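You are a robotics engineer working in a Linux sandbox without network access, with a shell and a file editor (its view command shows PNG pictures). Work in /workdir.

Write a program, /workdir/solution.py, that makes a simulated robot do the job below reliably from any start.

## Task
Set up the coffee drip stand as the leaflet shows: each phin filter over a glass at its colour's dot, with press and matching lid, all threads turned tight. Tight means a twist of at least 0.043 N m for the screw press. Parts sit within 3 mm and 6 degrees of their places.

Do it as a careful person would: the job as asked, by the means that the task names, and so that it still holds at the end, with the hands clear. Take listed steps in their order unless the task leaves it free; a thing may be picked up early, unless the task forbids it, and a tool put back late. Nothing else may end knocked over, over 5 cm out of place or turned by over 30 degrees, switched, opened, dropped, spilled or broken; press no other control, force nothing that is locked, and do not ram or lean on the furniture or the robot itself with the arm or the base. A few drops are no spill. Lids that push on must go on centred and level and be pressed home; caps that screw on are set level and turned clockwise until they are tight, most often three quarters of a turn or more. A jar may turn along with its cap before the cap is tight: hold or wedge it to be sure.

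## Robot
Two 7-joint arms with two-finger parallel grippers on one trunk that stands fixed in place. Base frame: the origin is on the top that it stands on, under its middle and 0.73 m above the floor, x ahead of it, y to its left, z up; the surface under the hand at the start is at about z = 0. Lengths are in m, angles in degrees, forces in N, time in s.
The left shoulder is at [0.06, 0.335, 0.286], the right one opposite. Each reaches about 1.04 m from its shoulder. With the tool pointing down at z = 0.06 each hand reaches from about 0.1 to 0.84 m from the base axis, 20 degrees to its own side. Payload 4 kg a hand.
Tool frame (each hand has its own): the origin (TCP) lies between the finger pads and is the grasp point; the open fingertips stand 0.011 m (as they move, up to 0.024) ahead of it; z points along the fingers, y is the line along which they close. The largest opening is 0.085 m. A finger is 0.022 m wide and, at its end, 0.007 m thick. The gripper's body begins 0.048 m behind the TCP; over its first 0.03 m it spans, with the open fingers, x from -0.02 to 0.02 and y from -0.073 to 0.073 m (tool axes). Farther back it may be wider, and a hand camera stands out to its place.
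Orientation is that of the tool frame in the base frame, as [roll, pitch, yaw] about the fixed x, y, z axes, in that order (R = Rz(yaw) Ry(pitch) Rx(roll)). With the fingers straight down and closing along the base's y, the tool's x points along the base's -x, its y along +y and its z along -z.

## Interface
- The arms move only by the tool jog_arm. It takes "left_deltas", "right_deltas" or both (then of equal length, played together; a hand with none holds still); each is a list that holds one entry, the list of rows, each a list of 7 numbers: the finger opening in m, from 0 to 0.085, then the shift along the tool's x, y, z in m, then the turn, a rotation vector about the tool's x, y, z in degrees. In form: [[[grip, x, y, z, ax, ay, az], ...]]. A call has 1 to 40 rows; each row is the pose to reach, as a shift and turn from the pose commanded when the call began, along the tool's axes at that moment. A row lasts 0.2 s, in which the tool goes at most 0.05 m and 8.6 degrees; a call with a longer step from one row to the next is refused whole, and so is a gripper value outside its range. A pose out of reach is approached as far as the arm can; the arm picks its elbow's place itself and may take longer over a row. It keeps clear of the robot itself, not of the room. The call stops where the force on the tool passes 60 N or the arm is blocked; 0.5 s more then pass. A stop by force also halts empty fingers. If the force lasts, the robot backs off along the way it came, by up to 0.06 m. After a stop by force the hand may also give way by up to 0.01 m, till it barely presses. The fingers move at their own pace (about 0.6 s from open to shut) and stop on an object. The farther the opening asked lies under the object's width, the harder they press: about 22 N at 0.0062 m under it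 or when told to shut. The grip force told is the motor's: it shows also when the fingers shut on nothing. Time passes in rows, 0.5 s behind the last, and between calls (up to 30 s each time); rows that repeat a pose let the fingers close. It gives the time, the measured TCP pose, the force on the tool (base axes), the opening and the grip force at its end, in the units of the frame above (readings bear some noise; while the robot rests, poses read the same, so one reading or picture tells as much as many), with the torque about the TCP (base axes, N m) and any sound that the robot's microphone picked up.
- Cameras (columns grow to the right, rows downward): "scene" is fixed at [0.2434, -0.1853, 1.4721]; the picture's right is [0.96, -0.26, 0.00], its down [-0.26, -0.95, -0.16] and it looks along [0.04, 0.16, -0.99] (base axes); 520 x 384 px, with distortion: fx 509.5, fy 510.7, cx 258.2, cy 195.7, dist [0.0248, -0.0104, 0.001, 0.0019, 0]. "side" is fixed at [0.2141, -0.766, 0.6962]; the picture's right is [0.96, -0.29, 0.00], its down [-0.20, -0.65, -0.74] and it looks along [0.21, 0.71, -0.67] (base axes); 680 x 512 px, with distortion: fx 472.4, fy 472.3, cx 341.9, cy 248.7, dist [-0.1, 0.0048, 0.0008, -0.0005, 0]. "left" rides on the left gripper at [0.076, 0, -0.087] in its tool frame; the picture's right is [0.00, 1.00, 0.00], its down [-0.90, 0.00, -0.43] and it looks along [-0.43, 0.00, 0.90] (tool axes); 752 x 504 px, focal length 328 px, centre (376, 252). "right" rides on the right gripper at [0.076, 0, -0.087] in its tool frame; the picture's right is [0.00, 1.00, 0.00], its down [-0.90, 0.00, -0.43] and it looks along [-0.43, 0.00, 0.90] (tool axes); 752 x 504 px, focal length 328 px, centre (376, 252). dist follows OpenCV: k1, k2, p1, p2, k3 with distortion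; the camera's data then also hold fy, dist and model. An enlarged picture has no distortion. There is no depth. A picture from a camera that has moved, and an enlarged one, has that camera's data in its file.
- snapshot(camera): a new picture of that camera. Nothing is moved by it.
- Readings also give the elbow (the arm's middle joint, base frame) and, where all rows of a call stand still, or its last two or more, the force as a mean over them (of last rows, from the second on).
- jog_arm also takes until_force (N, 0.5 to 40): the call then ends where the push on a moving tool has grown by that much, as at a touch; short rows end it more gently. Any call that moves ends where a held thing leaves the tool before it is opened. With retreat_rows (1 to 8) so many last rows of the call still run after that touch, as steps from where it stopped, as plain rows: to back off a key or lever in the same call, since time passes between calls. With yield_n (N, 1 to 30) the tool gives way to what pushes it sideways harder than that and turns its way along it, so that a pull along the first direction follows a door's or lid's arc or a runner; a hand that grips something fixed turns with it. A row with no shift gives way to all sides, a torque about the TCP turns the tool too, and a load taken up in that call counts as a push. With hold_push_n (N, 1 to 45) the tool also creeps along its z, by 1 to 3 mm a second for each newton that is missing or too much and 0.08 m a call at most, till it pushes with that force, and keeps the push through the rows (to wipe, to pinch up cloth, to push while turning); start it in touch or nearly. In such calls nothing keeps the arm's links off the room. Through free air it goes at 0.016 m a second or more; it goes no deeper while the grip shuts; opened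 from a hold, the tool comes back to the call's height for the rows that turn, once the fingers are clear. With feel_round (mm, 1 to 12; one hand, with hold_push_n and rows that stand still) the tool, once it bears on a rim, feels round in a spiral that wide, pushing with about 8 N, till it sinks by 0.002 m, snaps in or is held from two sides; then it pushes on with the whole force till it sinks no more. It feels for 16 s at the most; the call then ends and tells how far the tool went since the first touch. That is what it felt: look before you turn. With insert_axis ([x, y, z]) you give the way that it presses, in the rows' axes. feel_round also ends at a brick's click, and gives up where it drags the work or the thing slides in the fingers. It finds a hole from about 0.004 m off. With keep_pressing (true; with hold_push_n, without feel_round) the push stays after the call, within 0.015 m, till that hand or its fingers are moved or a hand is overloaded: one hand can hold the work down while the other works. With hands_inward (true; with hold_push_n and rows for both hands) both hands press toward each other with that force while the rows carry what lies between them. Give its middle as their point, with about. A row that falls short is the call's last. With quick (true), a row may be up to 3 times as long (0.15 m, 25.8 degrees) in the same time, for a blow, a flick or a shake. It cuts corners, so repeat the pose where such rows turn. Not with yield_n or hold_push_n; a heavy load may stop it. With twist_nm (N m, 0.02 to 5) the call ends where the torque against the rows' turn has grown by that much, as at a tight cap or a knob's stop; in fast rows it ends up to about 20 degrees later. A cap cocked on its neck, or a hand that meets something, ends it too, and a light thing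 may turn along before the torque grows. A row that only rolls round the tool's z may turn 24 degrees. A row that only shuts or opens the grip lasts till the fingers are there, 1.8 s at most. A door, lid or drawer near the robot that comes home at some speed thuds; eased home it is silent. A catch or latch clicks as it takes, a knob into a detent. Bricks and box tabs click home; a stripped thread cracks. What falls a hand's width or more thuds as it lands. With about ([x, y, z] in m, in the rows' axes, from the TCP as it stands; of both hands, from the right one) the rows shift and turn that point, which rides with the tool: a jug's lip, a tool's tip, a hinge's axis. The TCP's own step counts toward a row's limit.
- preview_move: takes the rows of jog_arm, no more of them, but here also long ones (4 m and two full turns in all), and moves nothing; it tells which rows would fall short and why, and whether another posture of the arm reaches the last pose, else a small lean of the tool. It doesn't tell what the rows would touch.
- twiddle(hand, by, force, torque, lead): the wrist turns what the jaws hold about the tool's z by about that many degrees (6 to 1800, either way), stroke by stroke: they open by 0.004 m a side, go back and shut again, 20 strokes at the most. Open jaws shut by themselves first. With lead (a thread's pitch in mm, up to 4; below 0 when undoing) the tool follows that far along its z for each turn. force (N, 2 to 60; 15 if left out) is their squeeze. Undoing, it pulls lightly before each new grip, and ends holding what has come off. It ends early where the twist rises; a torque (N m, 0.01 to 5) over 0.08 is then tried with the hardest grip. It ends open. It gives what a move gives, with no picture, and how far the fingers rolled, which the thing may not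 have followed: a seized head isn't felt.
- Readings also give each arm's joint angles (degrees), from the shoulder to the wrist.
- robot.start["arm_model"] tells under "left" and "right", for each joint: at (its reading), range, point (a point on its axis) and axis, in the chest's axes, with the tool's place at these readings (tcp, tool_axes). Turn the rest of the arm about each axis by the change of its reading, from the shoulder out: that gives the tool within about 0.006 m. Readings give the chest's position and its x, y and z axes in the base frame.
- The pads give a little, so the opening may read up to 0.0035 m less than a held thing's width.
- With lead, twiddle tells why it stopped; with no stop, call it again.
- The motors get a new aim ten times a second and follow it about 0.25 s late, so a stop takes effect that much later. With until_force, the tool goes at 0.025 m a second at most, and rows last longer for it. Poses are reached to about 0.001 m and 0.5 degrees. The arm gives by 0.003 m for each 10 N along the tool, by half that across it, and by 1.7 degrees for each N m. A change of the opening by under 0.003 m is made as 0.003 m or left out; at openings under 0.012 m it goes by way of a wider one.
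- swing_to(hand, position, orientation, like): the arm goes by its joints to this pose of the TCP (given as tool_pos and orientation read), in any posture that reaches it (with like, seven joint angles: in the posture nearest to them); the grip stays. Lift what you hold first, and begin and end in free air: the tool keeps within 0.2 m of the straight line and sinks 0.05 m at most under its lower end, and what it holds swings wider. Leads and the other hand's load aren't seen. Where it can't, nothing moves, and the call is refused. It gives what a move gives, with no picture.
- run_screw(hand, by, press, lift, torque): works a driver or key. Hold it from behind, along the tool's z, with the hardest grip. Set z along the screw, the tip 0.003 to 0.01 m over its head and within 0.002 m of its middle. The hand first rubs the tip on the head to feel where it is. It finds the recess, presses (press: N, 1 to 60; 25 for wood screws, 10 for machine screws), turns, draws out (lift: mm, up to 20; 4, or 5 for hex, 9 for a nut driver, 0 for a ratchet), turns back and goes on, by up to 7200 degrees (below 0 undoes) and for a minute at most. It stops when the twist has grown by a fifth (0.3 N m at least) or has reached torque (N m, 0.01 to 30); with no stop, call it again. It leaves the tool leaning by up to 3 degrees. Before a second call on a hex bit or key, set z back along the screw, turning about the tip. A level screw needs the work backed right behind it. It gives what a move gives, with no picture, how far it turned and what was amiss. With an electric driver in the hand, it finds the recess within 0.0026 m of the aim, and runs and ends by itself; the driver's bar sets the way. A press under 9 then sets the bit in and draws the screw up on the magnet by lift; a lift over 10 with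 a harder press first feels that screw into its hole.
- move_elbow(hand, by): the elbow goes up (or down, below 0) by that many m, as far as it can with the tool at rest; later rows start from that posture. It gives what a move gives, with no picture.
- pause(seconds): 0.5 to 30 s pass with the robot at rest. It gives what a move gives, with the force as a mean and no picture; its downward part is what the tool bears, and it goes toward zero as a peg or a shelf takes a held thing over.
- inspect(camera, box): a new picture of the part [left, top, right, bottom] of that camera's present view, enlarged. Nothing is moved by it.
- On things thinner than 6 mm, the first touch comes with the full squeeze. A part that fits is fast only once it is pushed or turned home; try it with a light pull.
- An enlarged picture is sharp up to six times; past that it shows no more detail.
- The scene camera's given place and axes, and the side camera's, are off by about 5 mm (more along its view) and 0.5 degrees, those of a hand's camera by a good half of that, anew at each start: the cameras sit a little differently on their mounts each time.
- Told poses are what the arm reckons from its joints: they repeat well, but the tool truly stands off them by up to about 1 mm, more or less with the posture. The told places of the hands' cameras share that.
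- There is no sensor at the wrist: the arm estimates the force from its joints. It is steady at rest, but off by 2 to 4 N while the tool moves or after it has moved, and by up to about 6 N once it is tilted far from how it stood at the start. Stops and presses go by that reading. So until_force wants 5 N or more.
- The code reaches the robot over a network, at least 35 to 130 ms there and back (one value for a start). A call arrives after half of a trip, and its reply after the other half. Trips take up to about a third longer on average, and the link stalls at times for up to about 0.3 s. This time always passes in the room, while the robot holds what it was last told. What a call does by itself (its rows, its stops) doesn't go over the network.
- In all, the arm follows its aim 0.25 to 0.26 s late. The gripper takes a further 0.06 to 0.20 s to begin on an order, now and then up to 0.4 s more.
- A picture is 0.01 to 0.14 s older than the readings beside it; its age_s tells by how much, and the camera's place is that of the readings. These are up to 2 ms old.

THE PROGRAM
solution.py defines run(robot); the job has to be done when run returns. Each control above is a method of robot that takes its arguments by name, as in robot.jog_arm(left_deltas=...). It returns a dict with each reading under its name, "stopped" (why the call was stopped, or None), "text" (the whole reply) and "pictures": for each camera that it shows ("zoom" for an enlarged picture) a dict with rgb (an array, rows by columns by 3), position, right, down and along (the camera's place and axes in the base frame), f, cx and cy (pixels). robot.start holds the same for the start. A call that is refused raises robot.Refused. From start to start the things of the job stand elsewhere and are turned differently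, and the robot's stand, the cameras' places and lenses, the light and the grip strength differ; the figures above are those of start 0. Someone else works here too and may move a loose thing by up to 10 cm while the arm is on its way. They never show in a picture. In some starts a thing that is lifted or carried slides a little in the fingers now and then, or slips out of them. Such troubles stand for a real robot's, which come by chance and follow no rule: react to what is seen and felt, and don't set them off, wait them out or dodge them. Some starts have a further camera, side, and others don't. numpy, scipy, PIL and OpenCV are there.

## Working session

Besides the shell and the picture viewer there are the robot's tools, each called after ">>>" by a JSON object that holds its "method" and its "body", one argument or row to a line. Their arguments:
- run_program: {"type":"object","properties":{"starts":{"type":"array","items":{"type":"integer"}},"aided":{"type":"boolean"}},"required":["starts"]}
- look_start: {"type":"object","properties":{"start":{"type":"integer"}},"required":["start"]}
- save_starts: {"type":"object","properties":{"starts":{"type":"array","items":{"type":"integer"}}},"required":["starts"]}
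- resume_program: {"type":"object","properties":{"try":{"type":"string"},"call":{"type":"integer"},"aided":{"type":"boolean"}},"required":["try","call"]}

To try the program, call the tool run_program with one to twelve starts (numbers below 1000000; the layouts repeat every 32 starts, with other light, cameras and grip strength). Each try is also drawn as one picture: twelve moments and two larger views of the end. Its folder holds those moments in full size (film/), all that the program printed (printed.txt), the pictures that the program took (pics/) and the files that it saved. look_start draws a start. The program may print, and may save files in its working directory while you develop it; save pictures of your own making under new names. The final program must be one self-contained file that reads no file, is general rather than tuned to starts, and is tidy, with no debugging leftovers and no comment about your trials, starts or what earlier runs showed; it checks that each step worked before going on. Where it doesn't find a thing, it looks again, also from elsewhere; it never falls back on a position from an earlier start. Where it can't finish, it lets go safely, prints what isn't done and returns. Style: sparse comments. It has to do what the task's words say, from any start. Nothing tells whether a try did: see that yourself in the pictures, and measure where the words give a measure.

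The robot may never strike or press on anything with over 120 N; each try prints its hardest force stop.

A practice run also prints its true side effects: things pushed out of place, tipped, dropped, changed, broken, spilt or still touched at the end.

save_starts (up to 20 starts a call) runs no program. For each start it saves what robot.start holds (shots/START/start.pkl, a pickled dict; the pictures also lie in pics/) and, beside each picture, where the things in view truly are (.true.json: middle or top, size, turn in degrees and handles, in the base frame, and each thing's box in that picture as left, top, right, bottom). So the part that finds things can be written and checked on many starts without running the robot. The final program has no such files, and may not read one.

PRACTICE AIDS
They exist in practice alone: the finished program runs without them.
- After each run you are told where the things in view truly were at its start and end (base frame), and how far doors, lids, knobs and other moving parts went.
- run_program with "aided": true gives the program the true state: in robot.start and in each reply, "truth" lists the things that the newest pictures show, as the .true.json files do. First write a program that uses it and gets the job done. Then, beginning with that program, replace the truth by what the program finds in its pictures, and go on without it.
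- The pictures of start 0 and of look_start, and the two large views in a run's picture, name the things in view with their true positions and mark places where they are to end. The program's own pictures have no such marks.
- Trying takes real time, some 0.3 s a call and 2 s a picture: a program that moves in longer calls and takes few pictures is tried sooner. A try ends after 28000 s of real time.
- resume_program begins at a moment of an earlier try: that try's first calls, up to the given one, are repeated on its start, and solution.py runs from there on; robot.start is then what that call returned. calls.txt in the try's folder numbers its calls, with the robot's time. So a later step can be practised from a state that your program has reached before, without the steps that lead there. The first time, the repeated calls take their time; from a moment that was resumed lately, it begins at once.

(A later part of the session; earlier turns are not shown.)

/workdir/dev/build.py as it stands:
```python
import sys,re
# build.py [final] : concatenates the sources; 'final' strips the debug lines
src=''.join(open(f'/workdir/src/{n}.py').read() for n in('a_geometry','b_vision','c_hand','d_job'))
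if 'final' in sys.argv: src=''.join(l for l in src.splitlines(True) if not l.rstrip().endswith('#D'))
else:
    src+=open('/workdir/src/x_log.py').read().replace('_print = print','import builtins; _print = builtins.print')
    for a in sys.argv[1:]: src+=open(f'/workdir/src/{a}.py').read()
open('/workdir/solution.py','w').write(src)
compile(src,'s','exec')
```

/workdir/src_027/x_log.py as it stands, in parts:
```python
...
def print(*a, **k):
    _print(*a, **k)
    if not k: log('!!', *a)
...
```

>>> {"method": "run_program", "body": {
  "starts": [22,23,24,25,26,27,28,29,30,31]
}}

```text
start 22: the program ran to its end; ended at 447 s after 251 calls; force stops 0; side effects: none; picture: runs/028_start22/film.png
truly, at the start (base frame, m): drip stand middle [0.324, 0.118, 0.059], turned 179.0 degrees; filter shelf middle [0.341, -0.385, 0.021], turned 2.0 degrees; drip glass middle [0.236, -0.21, 0.042], turned -88.0 degrees; gold phin middle [0.353, 0.29, 0.037], turned -91.0 degrees; gold phin lid middle [0.463, 0.417, 0.025], turned -91.0 degrees; drip glass middle [0.336, -0.207, 0.042], turned -88.0 degrees; red phin middle [0.479, 0.262, 0.037], turned 48.0 degrees; red phin lid middle [0.249, 0.422, 0.025], turned -91.0 degrees; drip glass middle [0.436, -0.204, 0.042], turned -88.0 degrees; blue phin middle [0.246, 0.292, 0.037], turned -91.0 degrees; blue phin lid middle [0.356, 0.42, 0.025], turned -91.0 degrees; screw press middle [0.239, -0.297, 0.032], turned -88.0 degrees; screw press middle [0.339, -0.294, 0.032], turned -88.0 degrees; screw press middle [0.439, -0.291, 0.032], turned -88.0 degrees; table chilli sauce bottle flip cap middle [0.43, 0.7, 0.177], turned to -0.0 degrees (shut 0.0, open 150.0); phin tray middle [0.355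, 0.375, 0.007], turned -91.0 degrees
truly, at the end (base frame, m): drip stand middle [0.267, 0.035, 0.059], turned 170.0 degrees; filter shelf middle [0.342, -0.385, 0.021], turned 2.0 degrees; drip glass middle [0.268, 0.035, 0.049], turned -89.0 degrees; gold phin middle [0.353, 0.29, 0.037], turned -91.0 degrees; gold phin lid middle [0.463, 0.417, 0.025], turned -91.0 degrees; drip glass middle [0.438, -0.202, 0.042], turned -33.0 degrees; red phin middle [0.479, 0.262, 0.037], turned 48.0 degrees; red phin lid middle [0.249, 0.422, 0.025], turned -91.0 degrees; drip glass middle [0.347, 0.022, 0.049], turned -95.0 degrees; blue phin middle [0.246, 0.292, 0.037], turned -91.0 degrees; blue phin lid middle [0.356, 0.42, 0.025], turned -91.0 degrees; screw press middle [0.239, -0.297, 0.032], turned -88.0 degrees; screw press middle [0.339, -0.294, 0.032], turned -88.0 degrees; screw press middle [0.439, -0.291, 0.032], turned -88.0 degrees; table chilli sauce bottle flip cap middle [0.43, 0.7, 0.177], turned to -0.0 degrees (shut 0.0, open 150.0); table chilli sauce bottle middle [0.43, 0.7, 0.091], turned 20.0 degrees
truly, parts that move: table chilli sauce bottle flip cap turns from 0 (shut) to 150 (open) degrees: -0 at the start, -0 to -0 on the way, -0 at the end
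Trouble: the pictures of the stand do not agree.
Trouble: the glass slipped out of the fingers.
Trouble: the right arm fell short.
Trouble: the right arm fell short.
Trouble: the right arm fell short.
Trouble: the right arm fell short.
Trouble: the right arm fell short.
Not done: glass at the blue dot, shelf, phin at the gold dot, phin at the red dot, phin at the blue dot, press at the gold dot, press at the red dot, press at the blue dot, lid at the gold dot, lid at the red dot, lid at the blue dot.

start 23: the program ran to its end; ended at 871 s after 450 calls; force stops 0; side effects: none; picture: runs/028_start23/film.png
truly, at the start (base frame, m): drip stand middle [0.321, 0.141, 0.059], turned -169.0 degrees; filter shelf middle [0.377, -0.423, 0.021], turned 28.0 degrees; drip glass middle [0.248, -0.211, 0.042], turned -90.0 degrees; gold phin middle [0.355, 0.304, 0.037], turned -90.0 degrees; gold phin lid middle [0.462, 0.434, 0.025], turned -90.0 degrees; drip glass middle [0.348, -0.21, 0.042], turned -90.0 degrees; red phin middle [0.462, 0.304, 0.037], turned -90.0 degrees; red phin lid middle [0.248, 0.434, 0.025], turned -90.0 degrees; drip glass middle [0.448, -0.21, 0.042], turned -90.0 degrees; blue phin middle [0.248, 0.304, 0.037], turned -90.0 degrees; blue phin lid middle [0.355, 0.434, 0.025], turned -90.0 degrees; screw press middle [0.248, -0.298, 0.032], turned -90.0 degrees; screw press middle [0.348, -0.297, 0.032], turned -90.0 degrees; screw press middle [0.448, -0.297, 0.032], turned -90.0 degrees; table chilli sauce bottle flip cap middle [0.43, 0.7, 0.177], turned to -0.0 degrees (shut 0.0, open 150.0); table chilli sauce bottle middle [0.43, 0.7, 0.091], turned 20.0 degrees
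truly, at the end (base frame, m): drip stand middle [0.321, 0.141, 0.059], turned -169.0 degrees; filter shelf middle [0.321, 0.141, 0.104], turned 11.0 degrees; drip glass middle [0.321, 0.141, 0.049], turned -85.0 degrees; gold phin middle [0.399, 0.156, 0.131], turned 66.0 degrees; gold phin lid middle [0.399, 0.156, 0.175], turned -140.0 degrees; drip glass middle [0.242, 0.125, 0.049], turned -86.0 degrees; red phin middle [0.32, 0.141, 0.131], turned 58.0 degrees; red phin lid middle [0.321, 0.14, 0.175], turned -152.0 degrees; drip glass middle [0.4, 0.156, 0.049], turned -63.0 degrees; blue phin middle [0.242, 0.124, 0.131], turned 94.0 degrees; blue phin lid middle [0.243, 0.124, 0.175], turned -162.0 degrees; screw press middle [0.242, 0.124, 0.15], turned 154.0 degrees; screw press middle [0.32, 0.141, 0.15], turned 148.0 degrees; screw press middle [0.399, 0.156, 0.15], turned 141.0 degrees; table chilli sauce bottle flip cap middle [0.43, 0.7, 0.177], turned to -0.0 degrees (shut 0.0, open 150.0); table chilli sauce bottle middle [0.43, 0.7, 0.091], turned 20.0 degrees
truly, parts that move: table chilli sauce bottle flip cap turns from 0 (shut) to 150 (open) degrees: -0 at the start, -0 to -0 on the way, -0 at the end
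The drip stand is set up.

start 24: the program ran to its end; ended at 887 s after 441 calls; force stops 0; side effects: none; picture: runs/028_start24/film.png
truly, at the start (base frame, m): drip stand middle [0.279, 0.131, 0.059], turned -82.0 degrees; filter shelf middle [0.305, -0.333, 0.021], turned 0.0 degrees; drip glass middle [0.205, -0.155, 0.042], turned -90.0 degrees; gold phin middle [0.305, 0.354, 0.037], turned -90.0 degrees; gold phin lid middle [0.412, 0.484, 0.025], turned -90.0 degrees; drip glass middle [0.305, -0.155, 0.042], turned -90.0 degrees; red phin middle [0.443, 0.24, 0.031], turned 39.0 degrees; red phin lid middle [0.198, 0.484, 0.025], turned -90.0 degrees; drip glass middle [0.405, -0.155, 0.042], turned -90.0 degrees; blue phin middle [0.198, 0.354, 0.037], turned -90.0 degrees; blue phin lid middle [0.305, 0.484, 0.025], turned -90.0 degrees; screw press middle [0.205, -0.242, 0.032], turned -90.0 degrees; screw press middle [0.305, -0.242, 0.032], turned -90.0 degrees; screw press middle [0.405, -0.242, 0.032], turned -90.0 degrees; table chilli sauce bottle flip cap middle [0.38, 0.75, 0.177], turned to -0.0 degrees (shut 0.0, open 150.0); table chilli sauce bottle middle [0.38, 0.75, 0.091], turned 20.0 degrees
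truly, at the end (base frame, m): drip stand middle [0.279, 0.132, 0.059], turned -82.0 degrees; filter shelf middle [0.279, 0.132, 0.104], turned 98.0 degrees; drip glass middle [0.29, 0.052, 0.049], turned -57.0 degrees; gold phin middle [0.269, 0.211, 0.131], turned 42.0 degrees; gold phin lid middle [0.27, 0.21, 0.175], turned -153.0 degrees; drip glass middle [0.279, 0.132, 0.049], turned -60.0 degrees; red phin middle [0.28, 0.132, 0.131], turned -164.0 degrees; red phin lid middle [0.281, 0.132, 0.175], turned -174.0 degrees; drip glass middle [0.267, 0.21, 0.049], turned -45.0 degrees; blue phin middle [0.29, 0.053, 0.131], turned 35.0 degrees; blue phin lid middle [0.291, 0.053, 0.175], turned -165.0 degrees; screw press middle [0.269, 0.211, 0.15], turned 154.0 degrees; screw press middle [0.29, 0.053, 0.15], turned 144.0 degrees; table chilli sauce bottle flip cap middle [0.38, 0.75, 0.177], turned to -0.0 degrees (shut 0.0, open 150.0); phin tray middle [0.305, 0.439, 0.007], turned -90.0 degrees; table chilli sauce bottle middle [0.38, 0.75, 0.091], turned 20.0 degrees
truly, parts that move: table chilli sauce bottle flip cap turns from 0 (shut) to 150 (open) degrees: -0 at the start, -0 to -0 on the way, -0 at the end
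The drip stand is set up.

start 25: the program ran to its end; ended at 846 s after 442 calls; force stops 0; side effects: none; picture: runs/028_start25/film.png
truly, at the start (base frame, m): drip stand middle [0.251, 0.124, 0.059], turned 119.0 degrees; filter shelf middle [0.294, -0.336, 0.021], turned 1.0 degrees; drip glass middle [0.191, -0.159, 0.042], turned -89.0 degrees; gold phin middle [0.305, 0.354, 0.037], turned -90.0 degrees; gold phin lid middle [0.412, 0.484, 0.025], turned -90.0 degrees; drip glass middle [0.291, -0.158, 0.042], turned -89.0 degrees; red phin middle [0.436, 0.23, 0.031], turned 88.0 degrees; red phin lid middle [0.198, 0.484, 0.025], turned -90.0 degrees; drip glass middle [0.391, -0.157, 0.042], turned -89.0 degrees; blue phin middle [0.198, 0.354, 0.037], turned -90.0 degrees; blue phin lid middle [0.305, 0.484, 0.025], turned -90.0 degrees; screw press middle [0.193, -0.246, 0.032], turned -89.0 degrees; screw press middle [0.292, -0.245, 0.032], turned -89.0 degrees; screw press middle [0.392, -0.244, 0.032], turned -89.0 degrees; table chilli sauce bottle flip cap middle [0.38, 0.749, 0.177], turned to -0.0 degrees (shut 0.0, open 150.0); table chilli sauce bottle middle [0.38, 0.75, 0.091], turned 20.0 degrees
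truly, at the end (base frame, m): drip stand middle [0.251, 0.124, 0.059], turned 119.0 degrees; filter shelf middle [0.252, 0.124, 0.104], turned 119.0 degrees; drip glass middle [0.213, 0.194, 0.049], turned -20.0 degrees; gold phin middle [0.291, 0.053, 0.131], turned -19.0 degrees; gold phin lid middle [0.291, 0.053, 0.175], turned -167.0 degrees; drip glass middle [0.252, 0.124, 0.049], turned -44.0 degrees; red phin middle [0.252, 0.123, 0.131], turned -85.0 degrees; red phin lid middle [0.253, 0.122, 0.175], turned 179.0 degrees; drip glass middle [0.29, 0.054, 0.049], turned -32.0 degrees; blue phin middle [0.214, 0.195, 0.131], turned 64.0 degrees; blue phin lid middle [0.215, 0.195, 0.175], turned -173.0 degrees; screw press middle [0.252, 0.123, 0.15], turned -146.0 degrees; screw press middle [0.291, 0.053, 0.15], turned 86.0 degrees; screw press middle [0.214, 0.195, 0.15], turned 164.0 degrees; table chilli sauce bottle flip cap middle [0.38, 0.749, 0.177], turned to -0.0 degrees (shut 0.0, open 150.0); phin tray middle [0.305, 0.439, 0.007], turned -90.0 degrees
truly, parts that move: table chilli sauce bottle flip cap turns from 0 (shut) to 150 (open) degrees: -0 at the start, -0 to -0 on the way, -0 at the end
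The drip stand is set up.

start 26: the program ran to its end; ended at 1911 s after 828 calls; force stops 0; side effects: none; picture: runs/028_start26/film.png
truly, at the start (base frame, m): drip stand middle [0.236, 0.089, 0.059], turned 3.0 degrees; filter shelf middle [0.359, -0.382, 0.021], turned 3.0 degrees; drip glass middle [0.249, -0.21, 0.042], turned -87.0 degrees; gold phin middle [0.34, 0.29, 0.037], turned -89.0 degrees; gold phin lid middle [0.445, 0.422, 0.025], turned -89.0 degrees; drip glass middle [0.349, -0.204, 0.042], turned -87.0 degrees; red phin middle [0.48, 0.256, 0.037], turned 59.0 degrees; red phin lid middle [0.231, 0.419, 0.025], turned -89.0 degrees; drip glass middle [0.449, -0.198, 0.042], turned -87.0 degrees; blue phin middle [0.233, 0.289, 0.037], turned -89.0 degrees; blue phin lid middle [0.338, 0.42, 0.025], turned -89.0 degrees; screw press middle [0.254, -0.297, 0.032], turned -87.0 degrees; screw press middle [0.354, -0.291, 0.032], turned -87.0 degrees; screw press middle [0.454, -0.285, 0.032], turned -87.0 degrees; table chilli sauce bottle flip cap middle [0.43, 0.699, 0.177], turned to -0.0 degrees (shut 0.0, open 150.0); phin tray middle [0.339, 0.375, 0.007], turned -89.0 degrees
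truly, at the end (base frame, m): drip stand middle [0.236, 0.09, 0.059], turned 3.0 degrees; filter shelf middle [0.236, 0.091, 0.104], turned 3.0 degrees; drip glass middle [0.316, 0.093, 0.049], turned -98.0 degrees; gold phin middle [0.155, 0.088, 0.131], turned 3.0 degrees; gold phin lid middle [0.156, 0.087, 0.175], turned -176.0 degrees; drip glass middle [0.156, 0.085, 0.049], turned -71.0 degrees; red phin middle [0.236, 0.091, 0.131], turned 46.0 degrees; red phin lid middle [0.237, 0.091, 0.175], turned -161.0 degrees; drip glass middle [0.236, 0.09, 0.049], turned -57.0 degrees; blue phin middle [0.315, 0.095, 0.131], turned 164.0 degrees; blue phin lid middle [0.315, 0.095, 0.175], turned -139.0 degrees; screw press middle [0.315, 0.095, 0.15], turned -119.0 degrees; screw press middle [0.236, 0.091, 0.15], turned -21.0 degrees; screw press middle [0.155, 0.088, 0.15], turned 138.0 degrees; table chilli sauce bottle flip cap middle [0.43, 0.699, 0.177], turned to -0.0 degrees (shut 0.0, open 150.0); table chilli sauce bottle middle [0.43, 0.7, 0.091], turned 20.0 degrees
truly, parts that move: table chilli sauce bottle flip cap turns from 0 (shut) to 150 (open) degrees: -0 at the start, -0 to -0 on the way, -0 at the end
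Trouble: something is in the way of the grasp on the glass.
Trouble: the glass slipped out of the fingers.
Trouble: the press in the red phin does not get tight.
Trouble: the press in the red phin does not get tight.
Trouble: the press in the red phin does not get tight.
Trouble: the press in the red phin does not get tight.
Trouble: the press in the red phin does not get tight.
The drip stand is set up.

start 27: the program ran to its end; ended at 880 s after 457 calls; force stops 0; side effects: none; picture: runs/028_start27/film.png
truly, at the start (base frame, m): drip stand middle [0.258, 0.024, 0.059], turned -136.0 degrees; filter shelf middle [0.316, -0.448, 0.02], turned -146.0 degrees; drip glass middle [0.211, -0.217, 0.042], turned -90.0 degrees; gold phin middle [0.319, 0.289, 0.037], turned -90.0 degrees; gold phin lid middle [0.426, 0.418, 0.025], turned -90.0 degrees; drip glass middle [0.311, -0.217, 0.042], turned -90.0 degrees; red phin middle [0.445, 0.263, 0.037], turned -93.0 degrees; red phin lid middle [0.212, 0.419, 0.025], turned -90.0 degrees; drip glass middle [0.411, -0.216, 0.042], turned -90.0 degrees; blue phin middle [0.212, 0.289, 0.037], turned -90.0 degrees; blue phin lid middle [0.319, 0.419, 0.025], turned -90.0 degrees; screw press middle [0.212, -0.304, 0.032], turned -90.0 degrees; screw press middle [0.312, -0.304, 0.032], turned -90.0 degrees; screw press middle [0.412, -0.303, 0.032], turned -90.0 degrees; table chilli sauce bottle flip cap middle [0.38, 0.699, 0.177], turned to -0.0 degrees (shut 0.0, open 150.0); phin tray middle [0.319, 0.374, 0.007], turned -90.0 degrees
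truly, at the end (base frame, m): drip stand middle [0.259, 0.025, 0.059], turned -136.0 degrees; filter shelf middle [0.259, 0.025, 0.104], turned -136.0 degrees; drip glass middle [0.201, -0.031, 0.049], turned -67.0 degrees; gold phin middle [0.318, 0.081, 0.131], turned 69.0 degrees; gold phin lid middle [0.318, 0.08, 0.175], turned -156.0 degrees; drip glass middle [0.317, 0.08, 0.049], turned -50.0 degrees; red phin middle [0.26, 0.026, 0.131], turned 29.0 degrees; red phin lid middle [0.26, 0.026, 0.175], turned -160.0 degrees; drip glass middle [0.258, 0.024, 0.049], turned -70.0 degrees; blue phin middle [0.202, -0.031, 0.131], turned -46.0 degrees; blue phin lid middle [0.203, -0.032, 0.175], turned -175.0 degrees; screw press middle [0.318, 0.081, 0.15], turned 84.0 degrees; screw press middle [0.202, -0.031, 0.15], turned 55.0 degrees; screw press middle [0.26, 0.026, 0.15], turned 177.0 degrees; table chilli sauce bottle flip cap middle [0.38, 0.699, 0.177], turned to -0.0 degrees (shut 0.0, open 150.0); table chilli sauce bottle middle [0.38, 0.7, 0.091], turned 20.0 degrees
truly, parts that move: table chilli sauce bottle flip cap turns from 0 (shut) to 150 (open) degrees: -0 at the start, -0 to -0 on the way, -0 at the end
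Trouble: the glass is no longer there.
The drip stand is set up.

start 28: the program ran to its end; ended at 869 s after 449 calls; force stops 0; side effects: none; picture: runs/028_start28/film.png
truly, at the start (base frame, m): drip stand middle [0.298, 0.119, 0.059], turned 145.0 degrees; filter shelf middle [0.308, -0.345, 0.021], turned -172.0 degrees; drip glass middle [0.232, -0.17, 0.042], turned -84.0 degrees; gold phin middle [0.343, 0.341, 0.037], turned -91.0 degrees; gold phin lid middle [0.453, 0.469, 0.025], turned -91.0 degrees; drip glass middle [0.332, -0.159, 0.042], turned -84.0 degrees; red phin middle [0.483, 0.352, 0.037], turned -101.0 degrees; red phin lid middle [0.239, 0.474, 0.025], turned -91.0 degrees; drip glass middle [0.431, -0.148, 0.042], turned -84.0 degrees; blue phin middle [0.236, 0.344, 0.037], turned -91.0 degrees; blue phin lid middle [0.346, 0.471, 0.025], turned -91.0 degrees; screw press middle [0.242, -0.257, 0.032], turned -84.0 degrees; screw press middle [0.341, -0.245, 0.032], turned -84.0 degrees; screw press middle [0.441, -0.234, 0.032], turned -84.0 degrees; table chilli sauce bottle flip cap middle [0.43, 0.749, 0.177], turned to -0.0 degrees (shut 0.0, open 150.0); phin tray middle [0.345, 0.426, 0.007], turned -91.0 degrees
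truly, at the end (base frame, m): drip stand middle [0.299, 0.119, 0.059], turned 145.0 degrees; filter shelf middle [0.299, 0.119, 0.104], turned -35.0 degrees; drip glass middle [0.299, 0.119, 0.049], turned -30.0 degrees; gold phin middle [0.366, 0.073, 0.131], turned 113.0 degrees; gold phin lid middle [0.366, 0.073, 0.175], turned -156.0 degrees; drip glass middle [0.233, 0.165, 0.049], turned -7.0 degrees; red phin middle [0.3, 0.118, 0.131], turned 134.0 degrees; red phin lid middle [0.301, 0.118, 0.175], turned -171.0 degrees; drip glass middle [0.364, 0.072, 0.049], turned -122.0 degrees; blue phin middle [0.235, 0.165, 0.131], turned 114.0 degrees; blue phin lid middle [0.235, 0.164, 0.175], turned -163.0 degrees; screw press middle [0.3, 0.118, 0.15], turned -119.0 degrees; screw press middle [0.235, 0.165, 0.15], turned -110.0 degrees; screw press middle [0.366, 0.073, 0.15], turned -128.0 degrees; table chilli sauce bottle flip cap middle [0.43, 0.749, 0.177], turned to -0.0 degrees (shut 0.0, open 150.0); phin tray middle [0.345, 0.426, 0.007], turned -91.0 degrees
truly, parts that move: table chilli sauce bottle flip cap turns from 0 (shut) to 150 (open) degrees: -0 at the start, -0 to -0 on the way, -0 at the end
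The drip stand is set up.

start 29: the program ran to its end; ended at 853 s after 450 calls; force stops 0; side effects: none; picture: runs/028_start29/film.png
truly, at the start (base frame, m): drip stand middle [0.303, 0.133, 0.059], turned -90.0 degrees; filter shelf middle [0.305, -0.333, 0.021], turned 0.0 degrees; drip glass middle [0.205, -0.155, 0.042], turned -90.0 degrees; gold phin middle [0.305, 0.354, 0.037], turned -90.0 degrees; gold phin lid middle [0.412, 0.484, 0.025], turned -90.0 degrees; drip glass middle [0.305, -0.155, 0.042], turned -90.0 degrees; red phin middle [0.446, 0.257, 0.032], turned 138.0 degrees; red phin lid middle [0.198, 0.484, 0.025], turned -90.0 degrees; drip glass middle [0.405, -0.155, 0.042], turned -90.0 degrees; blue phin middle [0.198, 0.354, 0.037], turned -90.0 degrees; blue phin lid middle [0.305, 0.484, 0.025], turned -90.0 degrees; screw press middle [0.205, -0.242, 0.032], turned -90.0 degrees; screw press middle [0.305, -0.242, 0.032], turned -90.0 degrees; screw press middle [0.405, -0.242, 0.032], turned -90.0 degrees; table chilli sauce bottle flip cap middle [0.38, 0.749, 0.177], turned to -0.0 degrees (shut 0.0, open 150.0); phin tray middle [0.305, 0.439, 0.007], turned -90.0 degrees
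truly, at the end (base frame, m): drip stand middle [0.304, 0.134, 0.059], turned -90.0 degrees; filter shelf middle [0.304, 0.133, 0.104], turned 89.0 degrees; drip glass middle [0.303, 0.133, 0.049], turned -76.0 degrees; gold phin middle [0.305, 0.213, 0.131], turned 49.0 degrees; gold phin lid middle [0.306, 0.214, 0.175], turned -157.0 degrees; drip glass middle [0.304, 0.054, 0.049], turned -62.0 degrees; red phin middle [0.304, 0.132, 0.131], turned -2.0 degrees; red phin lid middle [0.305, 0.132, 0.175], turned -177.0 degrees; drip glass middle [0.303, 0.214, 0.049], turned -56.0 degrees; blue phin middle [0.303, 0.052, 0.131], turned 63.0 degrees; blue phin lid middle [0.304, 0.053, 0.175], turned -165.0 degrees; screw press middle [0.305, 0.213, 0.15], turned 92.0 degrees; screw press middle [0.303, 0.052, 0.15], turned 174.0 degrees; table chilli sauce bottle flip cap middle [0.38, 0.749, 0.177], turned to -0.0 degrees (shut 0.0, open 150.0); phin tray middle [0.305, 0.439, 0.007], turned -90.0 degrees; table chilli sauce bottle middle [0.38, 0.75, 0.091], turned 20.0 degrees
truly, parts that move: table chilli sauce bottle flip cap turns from 0 (shut) to 150 (open) degrees: -0 at the start, -0 to -0 on the way, -0 at the end
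The drip stand is set up.

start 30: the program ran to its end; ended at 871 s after 456 calls; force stops 0; side effects: none; picture: runs/028_start30/film.png
truly, at the start (base frame, m): drip stand middle [0.319, 0.058, 0.059], turned -158.0 degrees; filter shelf middle [0.316, -0.379, 0.021], turned -4.0 degrees; drip glass middle [0.227, -0.195, 0.042], turned -94.0 degrees; gold phin middle [0.373, 0.278, 0.037], turned -92.0 degrees; gold phin lid middle [0.485, 0.405, 0.025], turned -92.0 degrees; drip glass middle [0.327, -0.202, 0.042], turned -94.0 degrees; red phin middle [0.511, 0.302, 0.037], turned 24.0 degrees; red phin lid middle [0.271, 0.412, 0.025], turned -92.0 degrees; drip glass middle [0.427, -0.208, 0.042], turned -94.0 degrees; blue phin middle [0.266, 0.282, 0.037], turned -92.0 degrees; blue phin lid middle [0.378, 0.408, 0.025], turned -92.0 degrees; screw press middle [0.222, -0.282, 0.032], turned -94.0 degrees; screw press middle [0.322, -0.289, 0.032], turned -94.0 degrees; screw press middle [0.421, -0.295, 0.032], turned -94.0 degrees; phin tray middle [0.376, 0.363, 0.007], turned -92.0 degrees; drip stand leaflet middle [0.636, -0.187, 0.133], turned -87.0 degrees
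truly, at the end (base frame, m): drip stand middle [0.319, 0.059, 0.059], turned -158.0 degrees; filter shelf middle [0.319, 0.059, 0.104], turned 22.0 degrees; drip glass middle [0.319, 0.059, 0.049], turned -83.0 degrees; gold phin middle [0.394, 0.09, 0.131], turned 64.0 degrees; gold phin lid middle [0.395, 0.089, 0.175], turned -144.0 degrees; drip glass middle [0.245, 0.028, 0.049], turned -72.0 degrees; red phin middle [0.319, 0.058, 0.131], turned -159.0 degrees; red phin lid middle [0.319, 0.058, 0.175], turned -152.0 degrees; drip glass middle [0.393, 0.089, 0.049], turned -53.0 degrees; blue phin middle [0.246, 0.028, 0.131], turned 85.0 degrees; blue phin lid middle [0.246, 0.028, 0.175], turned -153.0 degrees; screw press middle [0.394, 0.09, 0.15], turned 140.0 degrees; screw press middle [0.319, 0.058, 0.15], turned 143.0 degrees; screw press middle [0.246, 0.028, 0.15], turned 152.0 degrees; table chilli sauce bottle flip cap middle [0.43, 0.699, 0.177], turned to -0.0 degrees (shut 0.0, open 150.0); table chilli sauce bottle middle [0.43, 0.7, 0.091], turned 20.0 degrees
truly, parts that move: table chilli sauce bottle flip cap turns from 0 (shut) to 150 (open) degrees: -0 at the start, -0 to -0 on the way, -0 at the end
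The drip stand is set up.

start 31: the program ran to its end; ended at 947 s after 488 calls; force stops 0; side effects: none; picture: runs/028_start31/film.png
truly, at the start (base frame, m): drip stand middle [0.261, 0.114, 0.059], turned -177.0 degrees; filter shelf middle [0.356, -0.446, 0.021], turned 3.0 degrees; drip glass middle [0.246, -0.274, 0.042], turned -87.0 degrees; gold phin middle [0.355, 0.254, 0.037], turned -90.0 degrees; gold phin lid middle [0.462, 0.384, 0.025], turned -90.0 degrees; drip glass middle [0.346, -0.268, 0.042], turned -87.0 degrees; red phin middle [0.479, 0.28, 0.037], turned -173.0 degrees; red phin lid middle [0.248, 0.384, 0.025], turned -90.0 degrees; drip glass middle [0.446, -0.262, 0.042], turned -87.0 degrees; blue phin middle [0.248, 0.254, 0.037], turned -90.0 degrees; blue phin lid middle [0.355, 0.384, 0.025], turned -90.0 degrees; screw press middle [0.251, -0.36, 0.032], turned -87.0 degrees; screw press middle [0.351, -0.355, 0.032], turned -87.0 degrees; screw press middle [0.451, -0.349, 0.032], turned -87.0 degrees; table chilli sauce bottle flip cap middle [0.43, 0.649, 0.177], turned to -0.0 degrees (shut 0.0, open 150.0); table chilli sauce bottle middle [0.43, 0.65, 0.091], turned 20.0 degrees
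truly, at the end (base frame, m): drip stand middle [0.192, 0.102, 0.059], turned -176.0 degrees; filter shelf middle [0.192, 0.102, 0.104], turned 4.0 degrees; drip glass middle [0.191, 0.102, 0.049], turned -61.0 degrees; gold phin middle [0.272, 0.106, 0.131], turned 92.0 degrees; gold phin lid middle [0.272, 0.106, 0.175], turned -149.0 degrees; drip glass middle [0.112, 0.096, 0.049], turned -59.0 degrees; red phin middle [0.191, 0.102, 0.131], turned 34.0 degrees; red phin lid middle [0.192, 0.102, 0.175], turned -160.0 degrees; drip glass middle [0.272, 0.107, 0.049], turned -60.0 degrees; blue phin middle [0.111, 0.098, 0.131], turned 57.0 degrees; blue phin lid middle [0.111, 0.097, 0.175], turned -177.0 degrees; screw press middle [0.111, 0.098, 0.15], turned 46.0 degrees; screw press middle [0.191, 0.102, 0.15], turned -121.0 degrees; screw press middle [0.272, 0.106, 0.15], turned -147.0 degrees; table chilli sauce bottle flip cap middle [0.43, 0.649, 0.177], turned to -0.0 degrees (shut 0.0, open 150.0); table chilli sauce bottle middle [0.43, 0.65, 0.091], turned 20.0 degrees
truly, parts that move: table chilli sauce bottle flip cap turns from 0 (shut) to 150 (open) degrees: -0 at the start, -0 to -0 on the way, -0 at the end
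Trouble: the pictures of the stand do not agree.
Trouble: the glass slipped out of the fingers.
The drip stand is set up.
```

```bash
cd /workdir; cp solution.py solution_028.py; tail -n 75 runs/028_start22/calls.txt | cut -c1-260
```

```text
177 330.3 s jog_arm
178 331.4 s jog_arm
179 332.5 s jog_arm
180 333.5 s jog_arm
181 334.6 s jog_arm
182 336.3 s jog_arm
183 336.4 s inspect
184 337.3 s jog_arm
185 338.1 s jog_arm
186 338.8 s jog_arm
187 339.6 s jog_arm
188 342.1 s jog_arm
189 342.1 s inspect
190 343.8 s jog_arm
191 346.4 s jog_arm
192 347.1 s jog_arm
193 349.6 s jog_arm
194 356.2 s jog_arm
195 357.4 s jog_arm
196 358.3 s jog_arm
197 359.2 s jog_arm
198 360.4 s jog_arm
199 362.3 s jog_arm
200 362.3 s inspect
201 363.1 s jog_arm
202 363.9 s jog_arm
203 364.6 s jog_arm
204 365.4 s jog_arm
205 368.2 s jog_arm
206 368.3 s inspect
207 370.0 s jog_arm
208 372.5 s jog_arm
209 373.3 s jog_arm
210 375.4 s jog_arm
211 382.4 s jog_arm
212 383.6 s jog_arm
213 384.8 s jog_arm
214 385.7 s jog_arm
215 387.0 s jog_arm
216 388.7 s jog_arm
217 388.8 s inspect
218 389.5 s jog_arm
219 390.3 s jog_arm
220 391.0 s jog_arm
221 391.9 s jog_arm
222 394.6 s jog_arm
223 394.6 s inspect
224 396.1 s jog_arm
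225 398.6 s jog_arm
226 399.4 s jog_arm
227 401.8 s jog_arm
228 408.2 s jog_arm
229 409.3 s jog_arm
230 410.3 s jog_arm
231 411.4 s jog_arm
232 412.6 s jog_arm
233 414.3 s jog_arm
234 414.3 s inspect
235 415.1 s jog_arm
236 415.8 s jog_arm
237 416.6 s jog_arm
238 417.4 s jog_arm
239 419.7 s jog_arm
240 419.7 s inspect
241 421.4 s jog_arm
242 424.3 s jog_arm
243 425.0 s jog_arm
244 427.2 s jog_arm
245 433.4 s jog_arm
246 434.4 s jog_arm
247 435.3 s jog_arm
248 436.3 s jog_arm
249 437.4 s jog_arm
250 438.4 s jog_arm
251 447.3 s swing_to
```

View /workdir/runs/028_start22/film.png

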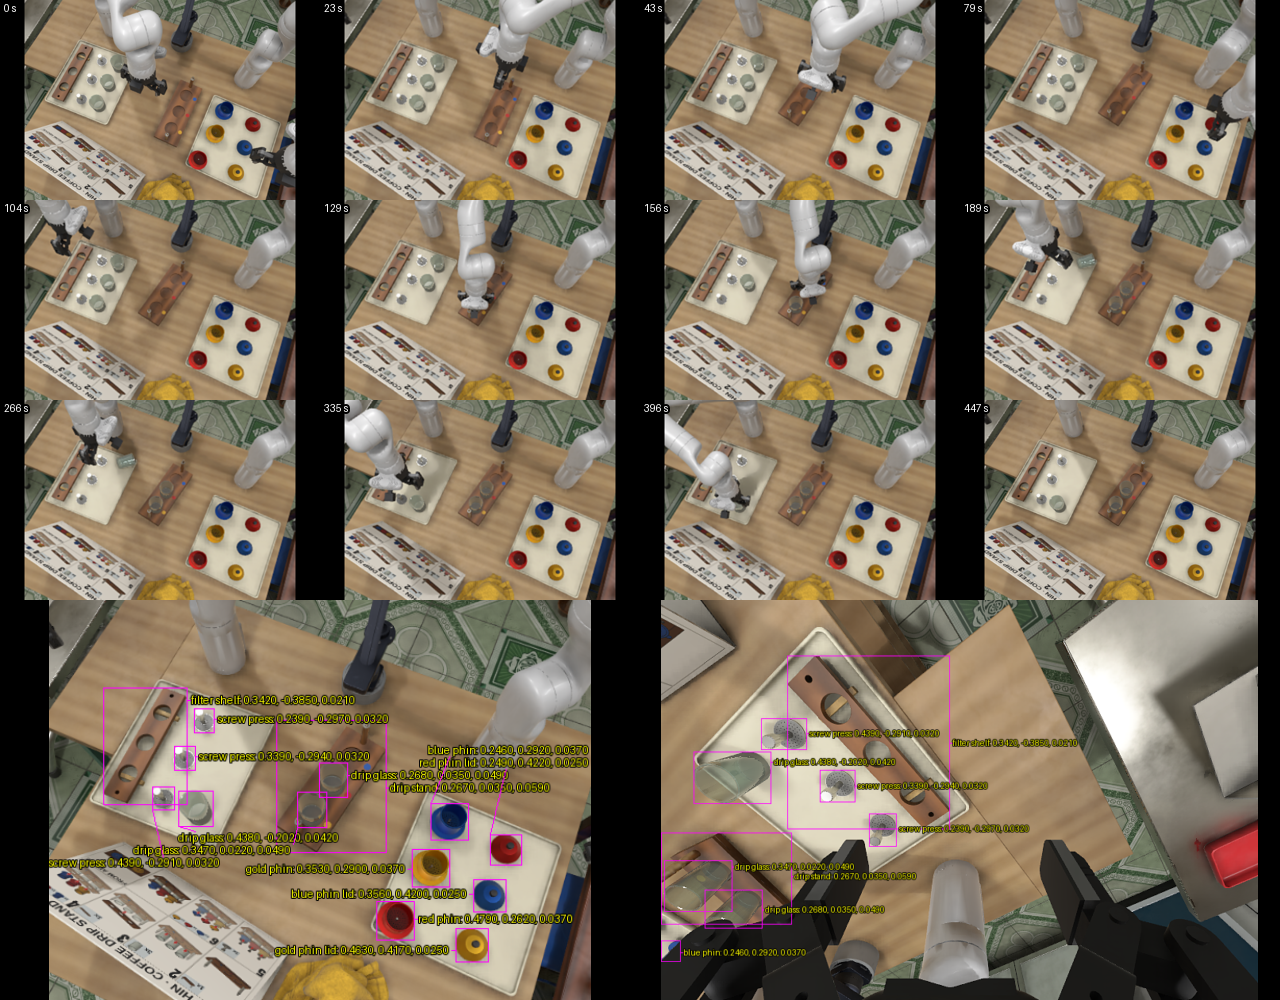

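```bash
cd /workdir; python3 dev/build.py; cat src/y_res.py; sed -n 150,182p runs/028_start22/calls.txt | tr '\n' ';'
```

```text
import pickle
np.set_printoptions(precision=2, suppress=True, linewidth=200)
SH={s.name:s for s in (STAND,SHELF,GLASS,PHIN,PRESS,LID)}
def restore(robot,state):
    if 'arm_model' not in robot.start:
        robot.start['arm_model']=ARM
    job=Job(robot)
    job.things=[Thing(SH[n],Pose(p,R),c) for n,c,p,R in state['things']]
    job.stand=job.things[0]
    for h,(p,R,g,l,held) in zip(job.hands,state['hands']):
        h.mount=Pose(p,R);h.grip=g
        if l: h.load=job.things[l];h.held=Pose(*held)
    return job
def truth(robot,hand='right',names=('press','red phin','shelf','stand')):
    r=robot.snapshot(camera=hand)
    for t in r['truth']:
        if any(t['name'].endswith(n) for n in names) and t['centre'][2]>0.055:
            print('      ',t['name'],np.array(t['centre'])*1000,t['yaw'],t['foot_top_z'],{k:v for k,v in t.items() if k not in('name','centre','yaw','foot_top_z','box','size')})
150 272.4 s jog_arm;151 273.2 s jog_arm;152 273.9 s jog_arm;153 274.7 s jog_arm;154 277.8 s jog_arm;155 277.9 s inspect;156 279.6 s jog_arm;157 285.4 s jog_arm;158 291.9 s jog_arm;159 293.1 s jog_arm;160 294.0 s jog_arm;161 298.0 s jog_arm;162 298.0 s snapshot;163 301.0 s jog_arm;164 301.1 s snapshot;165 309.8 s jog_arm;166 309.8 s inspect;167 310.9 s jog_arm;168 311.6 s jog_arm;169 312.4 s jog_arm;170 313.1 s jog_arm;171 315.7 s jog_arm;172 315.8 s inspect;173 317.4 s jog_arm;174 320.7 s jog_arm;175 321.5 s jog_arm;176 323.8 s jog_arm;177 330.3 s jog_arm;178 331.4 s jog_arm;179 332.5 s jog_arm;180 333.5 s jog_arm;181 334.6 s jog_arm;182 336.3 s jog_arm;
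```

>>> {"method": "run_program", "body": {
  "starts": [22,26]
}}

```text
start 22: the program ran to its end; ended at 853 s after 447 calls; force stops 0; side effects: none; picture: runs/029_start22/film.png
truly, at the start (base frame, m): drip stand middle [0.324, 0.118, 0.059], turned 179.0 degrees; filter shelf middle [0.341, -0.385, 0.021], turned 2.0 degrees; drip glass middle [0.236, -0.21, 0.042], turned -88.0 degrees; gold phin middle [0.353, 0.29, 0.037], turned -91.0 degrees; gold phin lid middle [0.463, 0.417, 0.025], turned -91.0 degrees; drip glass middle [0.336, -0.207, 0.042], turned -88.0 degrees; red phin middle [0.479, 0.262, 0.037], turned 48.0 degrees; red phin lid middle [0.249, 0.422, 0.025], turned -91.0 degrees; drip glass middle [0.436, -0.204, 0.042], turned -88.0 degrees; blue phin middle [0.246, 0.292, 0.037], turned -91.0 degrees; blue phin lid middle [0.356, 0.42, 0.025], turned -91.0 degrees; screw press middle [0.239, -0.297, 0.032], turned -88.0 degrees; screw press middle [0.339, -0.294, 0.032], turned -88.0 degrees; screw press middle [0.439, -0.291, 0.032], turned -88.0 degrees; table chilli sauce bottle flip cap middle [0.43, 0.7, 0.177], turned to -0.0 degrees (shut 0.0, open 150.0); phin tray middle [0.355, 0.375, 0.007], turned -91.0 degrees
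truly, at the end (base frame, m): drip stand middle [0.324, 0.118, 0.059], turned 179.0 degrees; filter shelf middle [0.325, 0.117, 0.104], turned -2.0 degrees; drip glass middle [0.324, 0.118, 0.049], turned -99.0 degrees; gold phin middle [0.405, 0.115, 0.131], turned -3.0 degrees; gold phin lid middle [0.406, 0.114, 0.175], turned -135.0 degrees; drip glass middle [0.245, 0.12, 0.049], turned -76.0 degrees; red phin middle [0.325, 0.117, 0.131], turned -109.0 degrees; red phin lid middle [0.325, 0.116, 0.175], turned -155.0 degrees; drip glass middle [0.404, 0.116, 0.049], turned -76.0 degrees; blue phin middle [0.244, 0.12, 0.131], turned 126.0 degrees; blue phin lid middle [0.244, 0.119, 0.175], turned -145.0 degrees; screw press middle [0.244, 0.12, 0.15], turned -140.0 degrees; screw press middle [0.325, 0.117, 0.15], turned -151.0 degrees; screw press middle [0.405, 0.115, 0.15], turned 111.0 degrees; table chilli sauce bottle flip cap middle [0.43, 0.7, 0.177], turned to -0.0 degrees (shut 0.0, open 150.0); table chilli sauce bottle middle [0.43, 0.7, 0.091], turned 20.0 degrees
truly, parts that move: table chilli sauce bottle flip cap turns from 0 (shut) to 150 (open) degrees: -0 at the start, -0 to -0 on the way, -0 at the end
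The drip stand is set up.

start 26: the program ran to its end; ended at 1006 s after 502 calls; force stops 0; side effects: none; picture: runs/029_start26/film.png
truly, at the start (base frame, m): drip stand middle [0.236, 0.089, 0.059], turned 3.0 degrees; filter shelf middle [0.359, -0.382, 0.021], turned 3.0 degrees; drip glass middle [0.249, -0.21, 0.042], turned -87.0 degrees; gold phin middle [0.34, 0.29, 0.037], turned -89.0 degrees; gold phin lid middle [0.445, 0.422, 0.025], turned -89.0 degrees; drip glass middle [0.349, -0.204, 0.042], turned -87.0 degrees; red phin middle [0.48, 0.256, 0.037], turned 59.0 degrees; red phin lid middle [0.231, 0.419, 0.025], turned -89.0 degrees; drip glass middle [0.449, -0.198, 0.042], turned -87.0 degrees; blue phin middle [0.233, 0.289, 0.037], turned -89.0 degrees; blue phin lid middle [0.338, 0.42, 0.025], turned -89.0 degrees; screw press middle [0.254, -0.297, 0.032], turned -87.0 degrees; screw press middle [0.354, -0.291, 0.032], turned -87.0 degrees; screw press middle [0.454, -0.285, 0.032], turned -87.0 degrees; table chilli sauce bottle flip cap middle [0.43, 0.699, 0.177], turned to -0.0 degrees (shut 0.0, open 150.0); phin tray middle [0.339, 0.375, 0.007], turned -89.0 degrees
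truly, at the end (base frame, m): drip stand middle [0.236, 0.089, 0.059], turned 3.0 degrees; filter shelf middle [0.237, 0.089, 0.104], turned 3.0 degrees; drip glass middle [0.315, 0.093, 0.049], turned -103.0 degrees; gold phin middle [0.158, 0.086, 0.131], turned 88.0 degrees; gold phin lid middle [0.158, 0.085, 0.175], turned -168.0 degrees; drip glass middle [0.236, 0.088, 0.049], turned -75.0 degrees; red phin middle [0.236, 0.09, 0.131], turned -76.0 degrees; red phin lid middle [0.236, 0.089, 0.175], turned -166.0 degrees; drip glass middle [0.156, 0.085, 0.049], turned -62.0 degrees; blue phin middle [0.318, 0.092, 0.131], turned 73.0 degrees; blue phin lid middle [0.318, 0.092, 0.175], turned -148.0 degrees; screw press middle [0.318, 0.092, 0.15], turned 148.0 degrees; screw press middle [0.158, 0.086, 0.15], turned -155.0 degrees; screw press middle [0.236, 0.09, 0.15], turned -110.0 degrees; table chilli sauce bottle flip cap middle [0.43, 0.699, 0.177], turned to -0.0 degrees (shut 0.0, open 150.0); table chilli sauce bottle middle [0.43, 0.7, 0.091], turned 20.0 degrees
truly, parts that move: table chilli sauce bottle flip cap turns from 0 (shut) to 150 (open) degrees: -0 at the start, -0 to -0 on the way, -0 at the end
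Trouble: the gold phin slipped out of the fingers.
Trouble: the blue phin is not between the fingers.
The drip stand is set up.
```

```bash
cd /workdir; cat > solution.py <<'E'
def run(robot):
    print(robot.start['text'])
    print([k for k in robot.start])
E
grep -n "" runs/028_start26/calls.txt | awk '{print}' | sed -n 395,470p | tr '\n' ';' | cut -c1-2500
```

```text
395:395 785.9 s jog_arm;396:396 786.0 s inspect;397:397 786.9 s jog_arm;398:398 787.7 s jog_arm;399:399 788.5 s jog_arm;400:400 789.3 s jog_arm;401:401 794.5 s jog_arm;402:402 799.5 s jog_arm;403:403 804.6 s jog_arm;404:404 809.5 s jog_arm;405:405 814.7 s jog_arm;406:406 819.6 s jog_arm;407:407 820.8 s jog_arm;408:408 820.9 s inspect;409:409 821.7 s jog_arm;410:410 822.5 s jog_arm;411:411 823.2 s jog_arm;412:412 824.0 s jog_arm;413:413 829.1 s jog_arm;414:414 834.1 s jog_arm;415:415 839.4 s jog_arm;416:416 844.4 s jog_arm;417:417 850.0 s jog_arm;418:418 855.0 s jog_arm;419:419 856.1 s jog_arm;420:420 856.2 s inspect;421:421 857.0 s jog_arm;422:422 857.8 s jog_arm;423:423 858.6 s jog_arm;424:424 859.4 s jog_arm;425:425 864.4 s jog_arm;426:426 869.3 s jog_arm;427:427 874.4 s jog_arm;428:428 879.2 s jog_arm;429:429 884.4 s jog_arm;430:430 889.4 s jog_arm;431:431 890.5 s jog_arm;432:432 890.6 s inspect;433:433 891.4 s jog_arm;434:434 892.2 s jog_arm;435:435 893.0 s jog_arm;436:436 893.8 s jog_arm;437:437 899.0 s jog_arm;438:438 904.0 s jog_arm;439:439 909.1 s jog_arm;440:440 914.1 s jog_arm;441:441 919.4 s jog_arm;442:442 924.4 s jog_arm;443:443 925.5 s jog_arm;444:444 925.6 s inspect;445:445 926.4 s jog_arm;446:446 927.2 s jog_arm;447:447 928.0 s jog_arm;448:448 928.8 s jog_arm;449:449 933.8 s jog_arm;450:450 938.7 s jog_arm;451:451 944.0 s jog_arm;452:452 948.9 s jog_arm;453:453 954.0 s jog_arm;454:454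 958.9 s jog_arm;455:455 959.8 s jog_arm;456:456 960.8 s jog_arm;457:457 961.8 s jog_arm;458:458 961.9 s inspect;459:459 962.7 s jog_arm;460:460 963.5 s jog_arm;461:461 964.2 s jog_arm;462:462 965.0 s jog_arm;463:463 970.3 s jog_arm;464:464 975.2 s jog_arm;465:465 980.5 s jog_arm;466:466 985.3 s jog_arm;467:467 990.6 s jog_arm;468:468 995.5 s jog_arm;469:469 996.7 s jog_arm;470:470 996.7 s inspect;
```

>>> {"method": "resume_program", "body": {
  "try": "028_start22",
  "call": 191
}}

```text
start 22: the program ran to its end; ended at 346 s after 0 calls; force stops 0; side effects: ph glass1 is still touched; picture: runs/030_start22/film.png
truly, at the start (base frame, m): drip stand middle [0.324, 0.118, 0.059], turned 179.0 degrees; filter shelf middle [0.341, -0.385, 0.021], turned 2.0 degrees; drip glass middle [0.236, -0.21, 0.042], turned -88.0 degrees; gold phin middle [0.353, 0.29, 0.037], turned -91.0 degrees; gold phin lid middle [0.463, 0.417, 0.025], turned -91.0 degrees; drip glass middle [0.336, -0.207, 0.042], turned -88.0 degrees; red phin middle [0.479, 0.262, 0.037], turned 48.0 degrees; red phin lid middle [0.249, 0.422, 0.025], turned -91.0 degrees; drip glass middle [0.436, -0.204, 0.042], turned -88.0 degrees; blue phin middle [0.246, 0.292, 0.037], turned -91.0 degrees; blue phin lid middle [0.356, 0.42, 0.025], turned -91.0 degrees; screw press middle [0.239, -0.297, 0.032], turned -88.0 degrees; screw press middle [0.339, -0.294, 0.032], turned -88.0 degrees; screw press middle [0.439, -0.291, 0.032], turned -88.0 degrees; table chilli sauce bottle flip cap middle [0.43, 0.7, 0.177], turned to -0.0 degrees (shut 0.0, open 150.0); phin tray middle [0.355, 0.375, 0.007], turned -91.0 degrees
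truly, at the end (base frame, m): drip stand middle [0.267, 0.035, 0.059], turned 170.0 degrees; filter shelf middle [0.341, -0.385, 0.021], turned 2.0 degrees; drip glass middle [0.268, 0.035, 0.049], turned -89.0 degrees; gold phin middle [0.353, 0.29, 0.037], turned -91.0 degrees; gold phin lid middle [0.463, 0.417, 0.025], turned -91.0 degrees; drip glass middle [0.267, -0.04, 0.194], turned -40.0 degrees; red phin middle [0.479, 0.262, 0.037], turned 48.0 degrees; red phin lid middle [0.249, 0.422, 0.025], turned -91.0 degrees; drip glass middle [0.347, 0.022, 0.049], turned -95.0 degrees; blue phin middle [0.246, 0.292, 0.037], turned -91.0 degrees; blue phin lid middle [0.356, 0.42, 0.025], turned -91.0 degrees; screw press middle [0.239, -0.297, 0.032], turned -88.0 degrees; screw press middle [0.339, -0.294, 0.032], turned -88.0 degrees; screw press middle [0.439, -0.291, 0.032], turned -88.0 degrees; table chilli sauce bottle flip cap middle [0.43, 0.7, 0.177], turned to -0.0 degrees (shut 0.0, open 150.0); table chilli sauce bottle middle [0.43, 0.7, 0.091], turned 20.0 degrees
truly, parts that move: table chilli sauce bottle flip cap turns from 0 (shut) to 150 (open) degrees: -0 at the start, -0 to -0 on the way, -0 at the end
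t: 346.4
left_tool_pos: [0.3001, 0.5001, 0.3197]
left_orientation: [179.7, -0.1, 34.7]
left_force: [0.4, -1.2, 0.6]
left_torque: [0.19, -0.06, 0.01]
left_gripper_width: 0.0852
left_grasp_force: 0.0
left_joint angles: [-48.5, -1.2, -12.3, 105.4, -0.5, 75.7, 1.7]
left_elbow: [0.0491, 0.326, 0.7061]
right_tool_pos: [0.2664, -0.0394, 0.2173]
right_orientation: [-179.4, -0.1, 22.7]
right_force: [-2.1, 0.2, -2.0]
right_torque: [-0.14, -0.33, 0.13]
right_gripper_width: 0.0571
right_grasp_force: 22.5
right_joint angles: [175.3, -37.9, 91.9, 112.0, 40.2, 71.0, -75.1]
right_elbow: [0.313, -0.339, 0.622]
right hand out of reach, approached as far as the arm can: row 10 (row 10: joint 1 at its end (1 is at the shoulder); short by 0.023 m and 1.0 degrees)
right joints allow a turn about the tool's z of: [100.0, -250.0]
chest position: [-0.0, 0.0, 0.2857]
chest axes: [[1.0, 0.0, 0.0], [0.0, 1.0, 0.0], [0.0, 0.0, 1.0]]
['stopped', 'text', 't', 'left_tool_pos', 'left_orientation', 'left_force', 'left_torque', 'left_gripper_width', 'left_grasp_force', 'left_joint angles', 'left_elbow', 'right_tool_pos', 'right_orientation', 'right_force', 'right_torque', 'right_gripper_width', 'right_grasp_force', 'right_joint angles', 'right_elbow', 'right hand out of reach, approached as far as the arm can', "right joints allow a turn about the tool's z of", 'chest position', 'chest axes', 'pictures', 'arm_model']
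```

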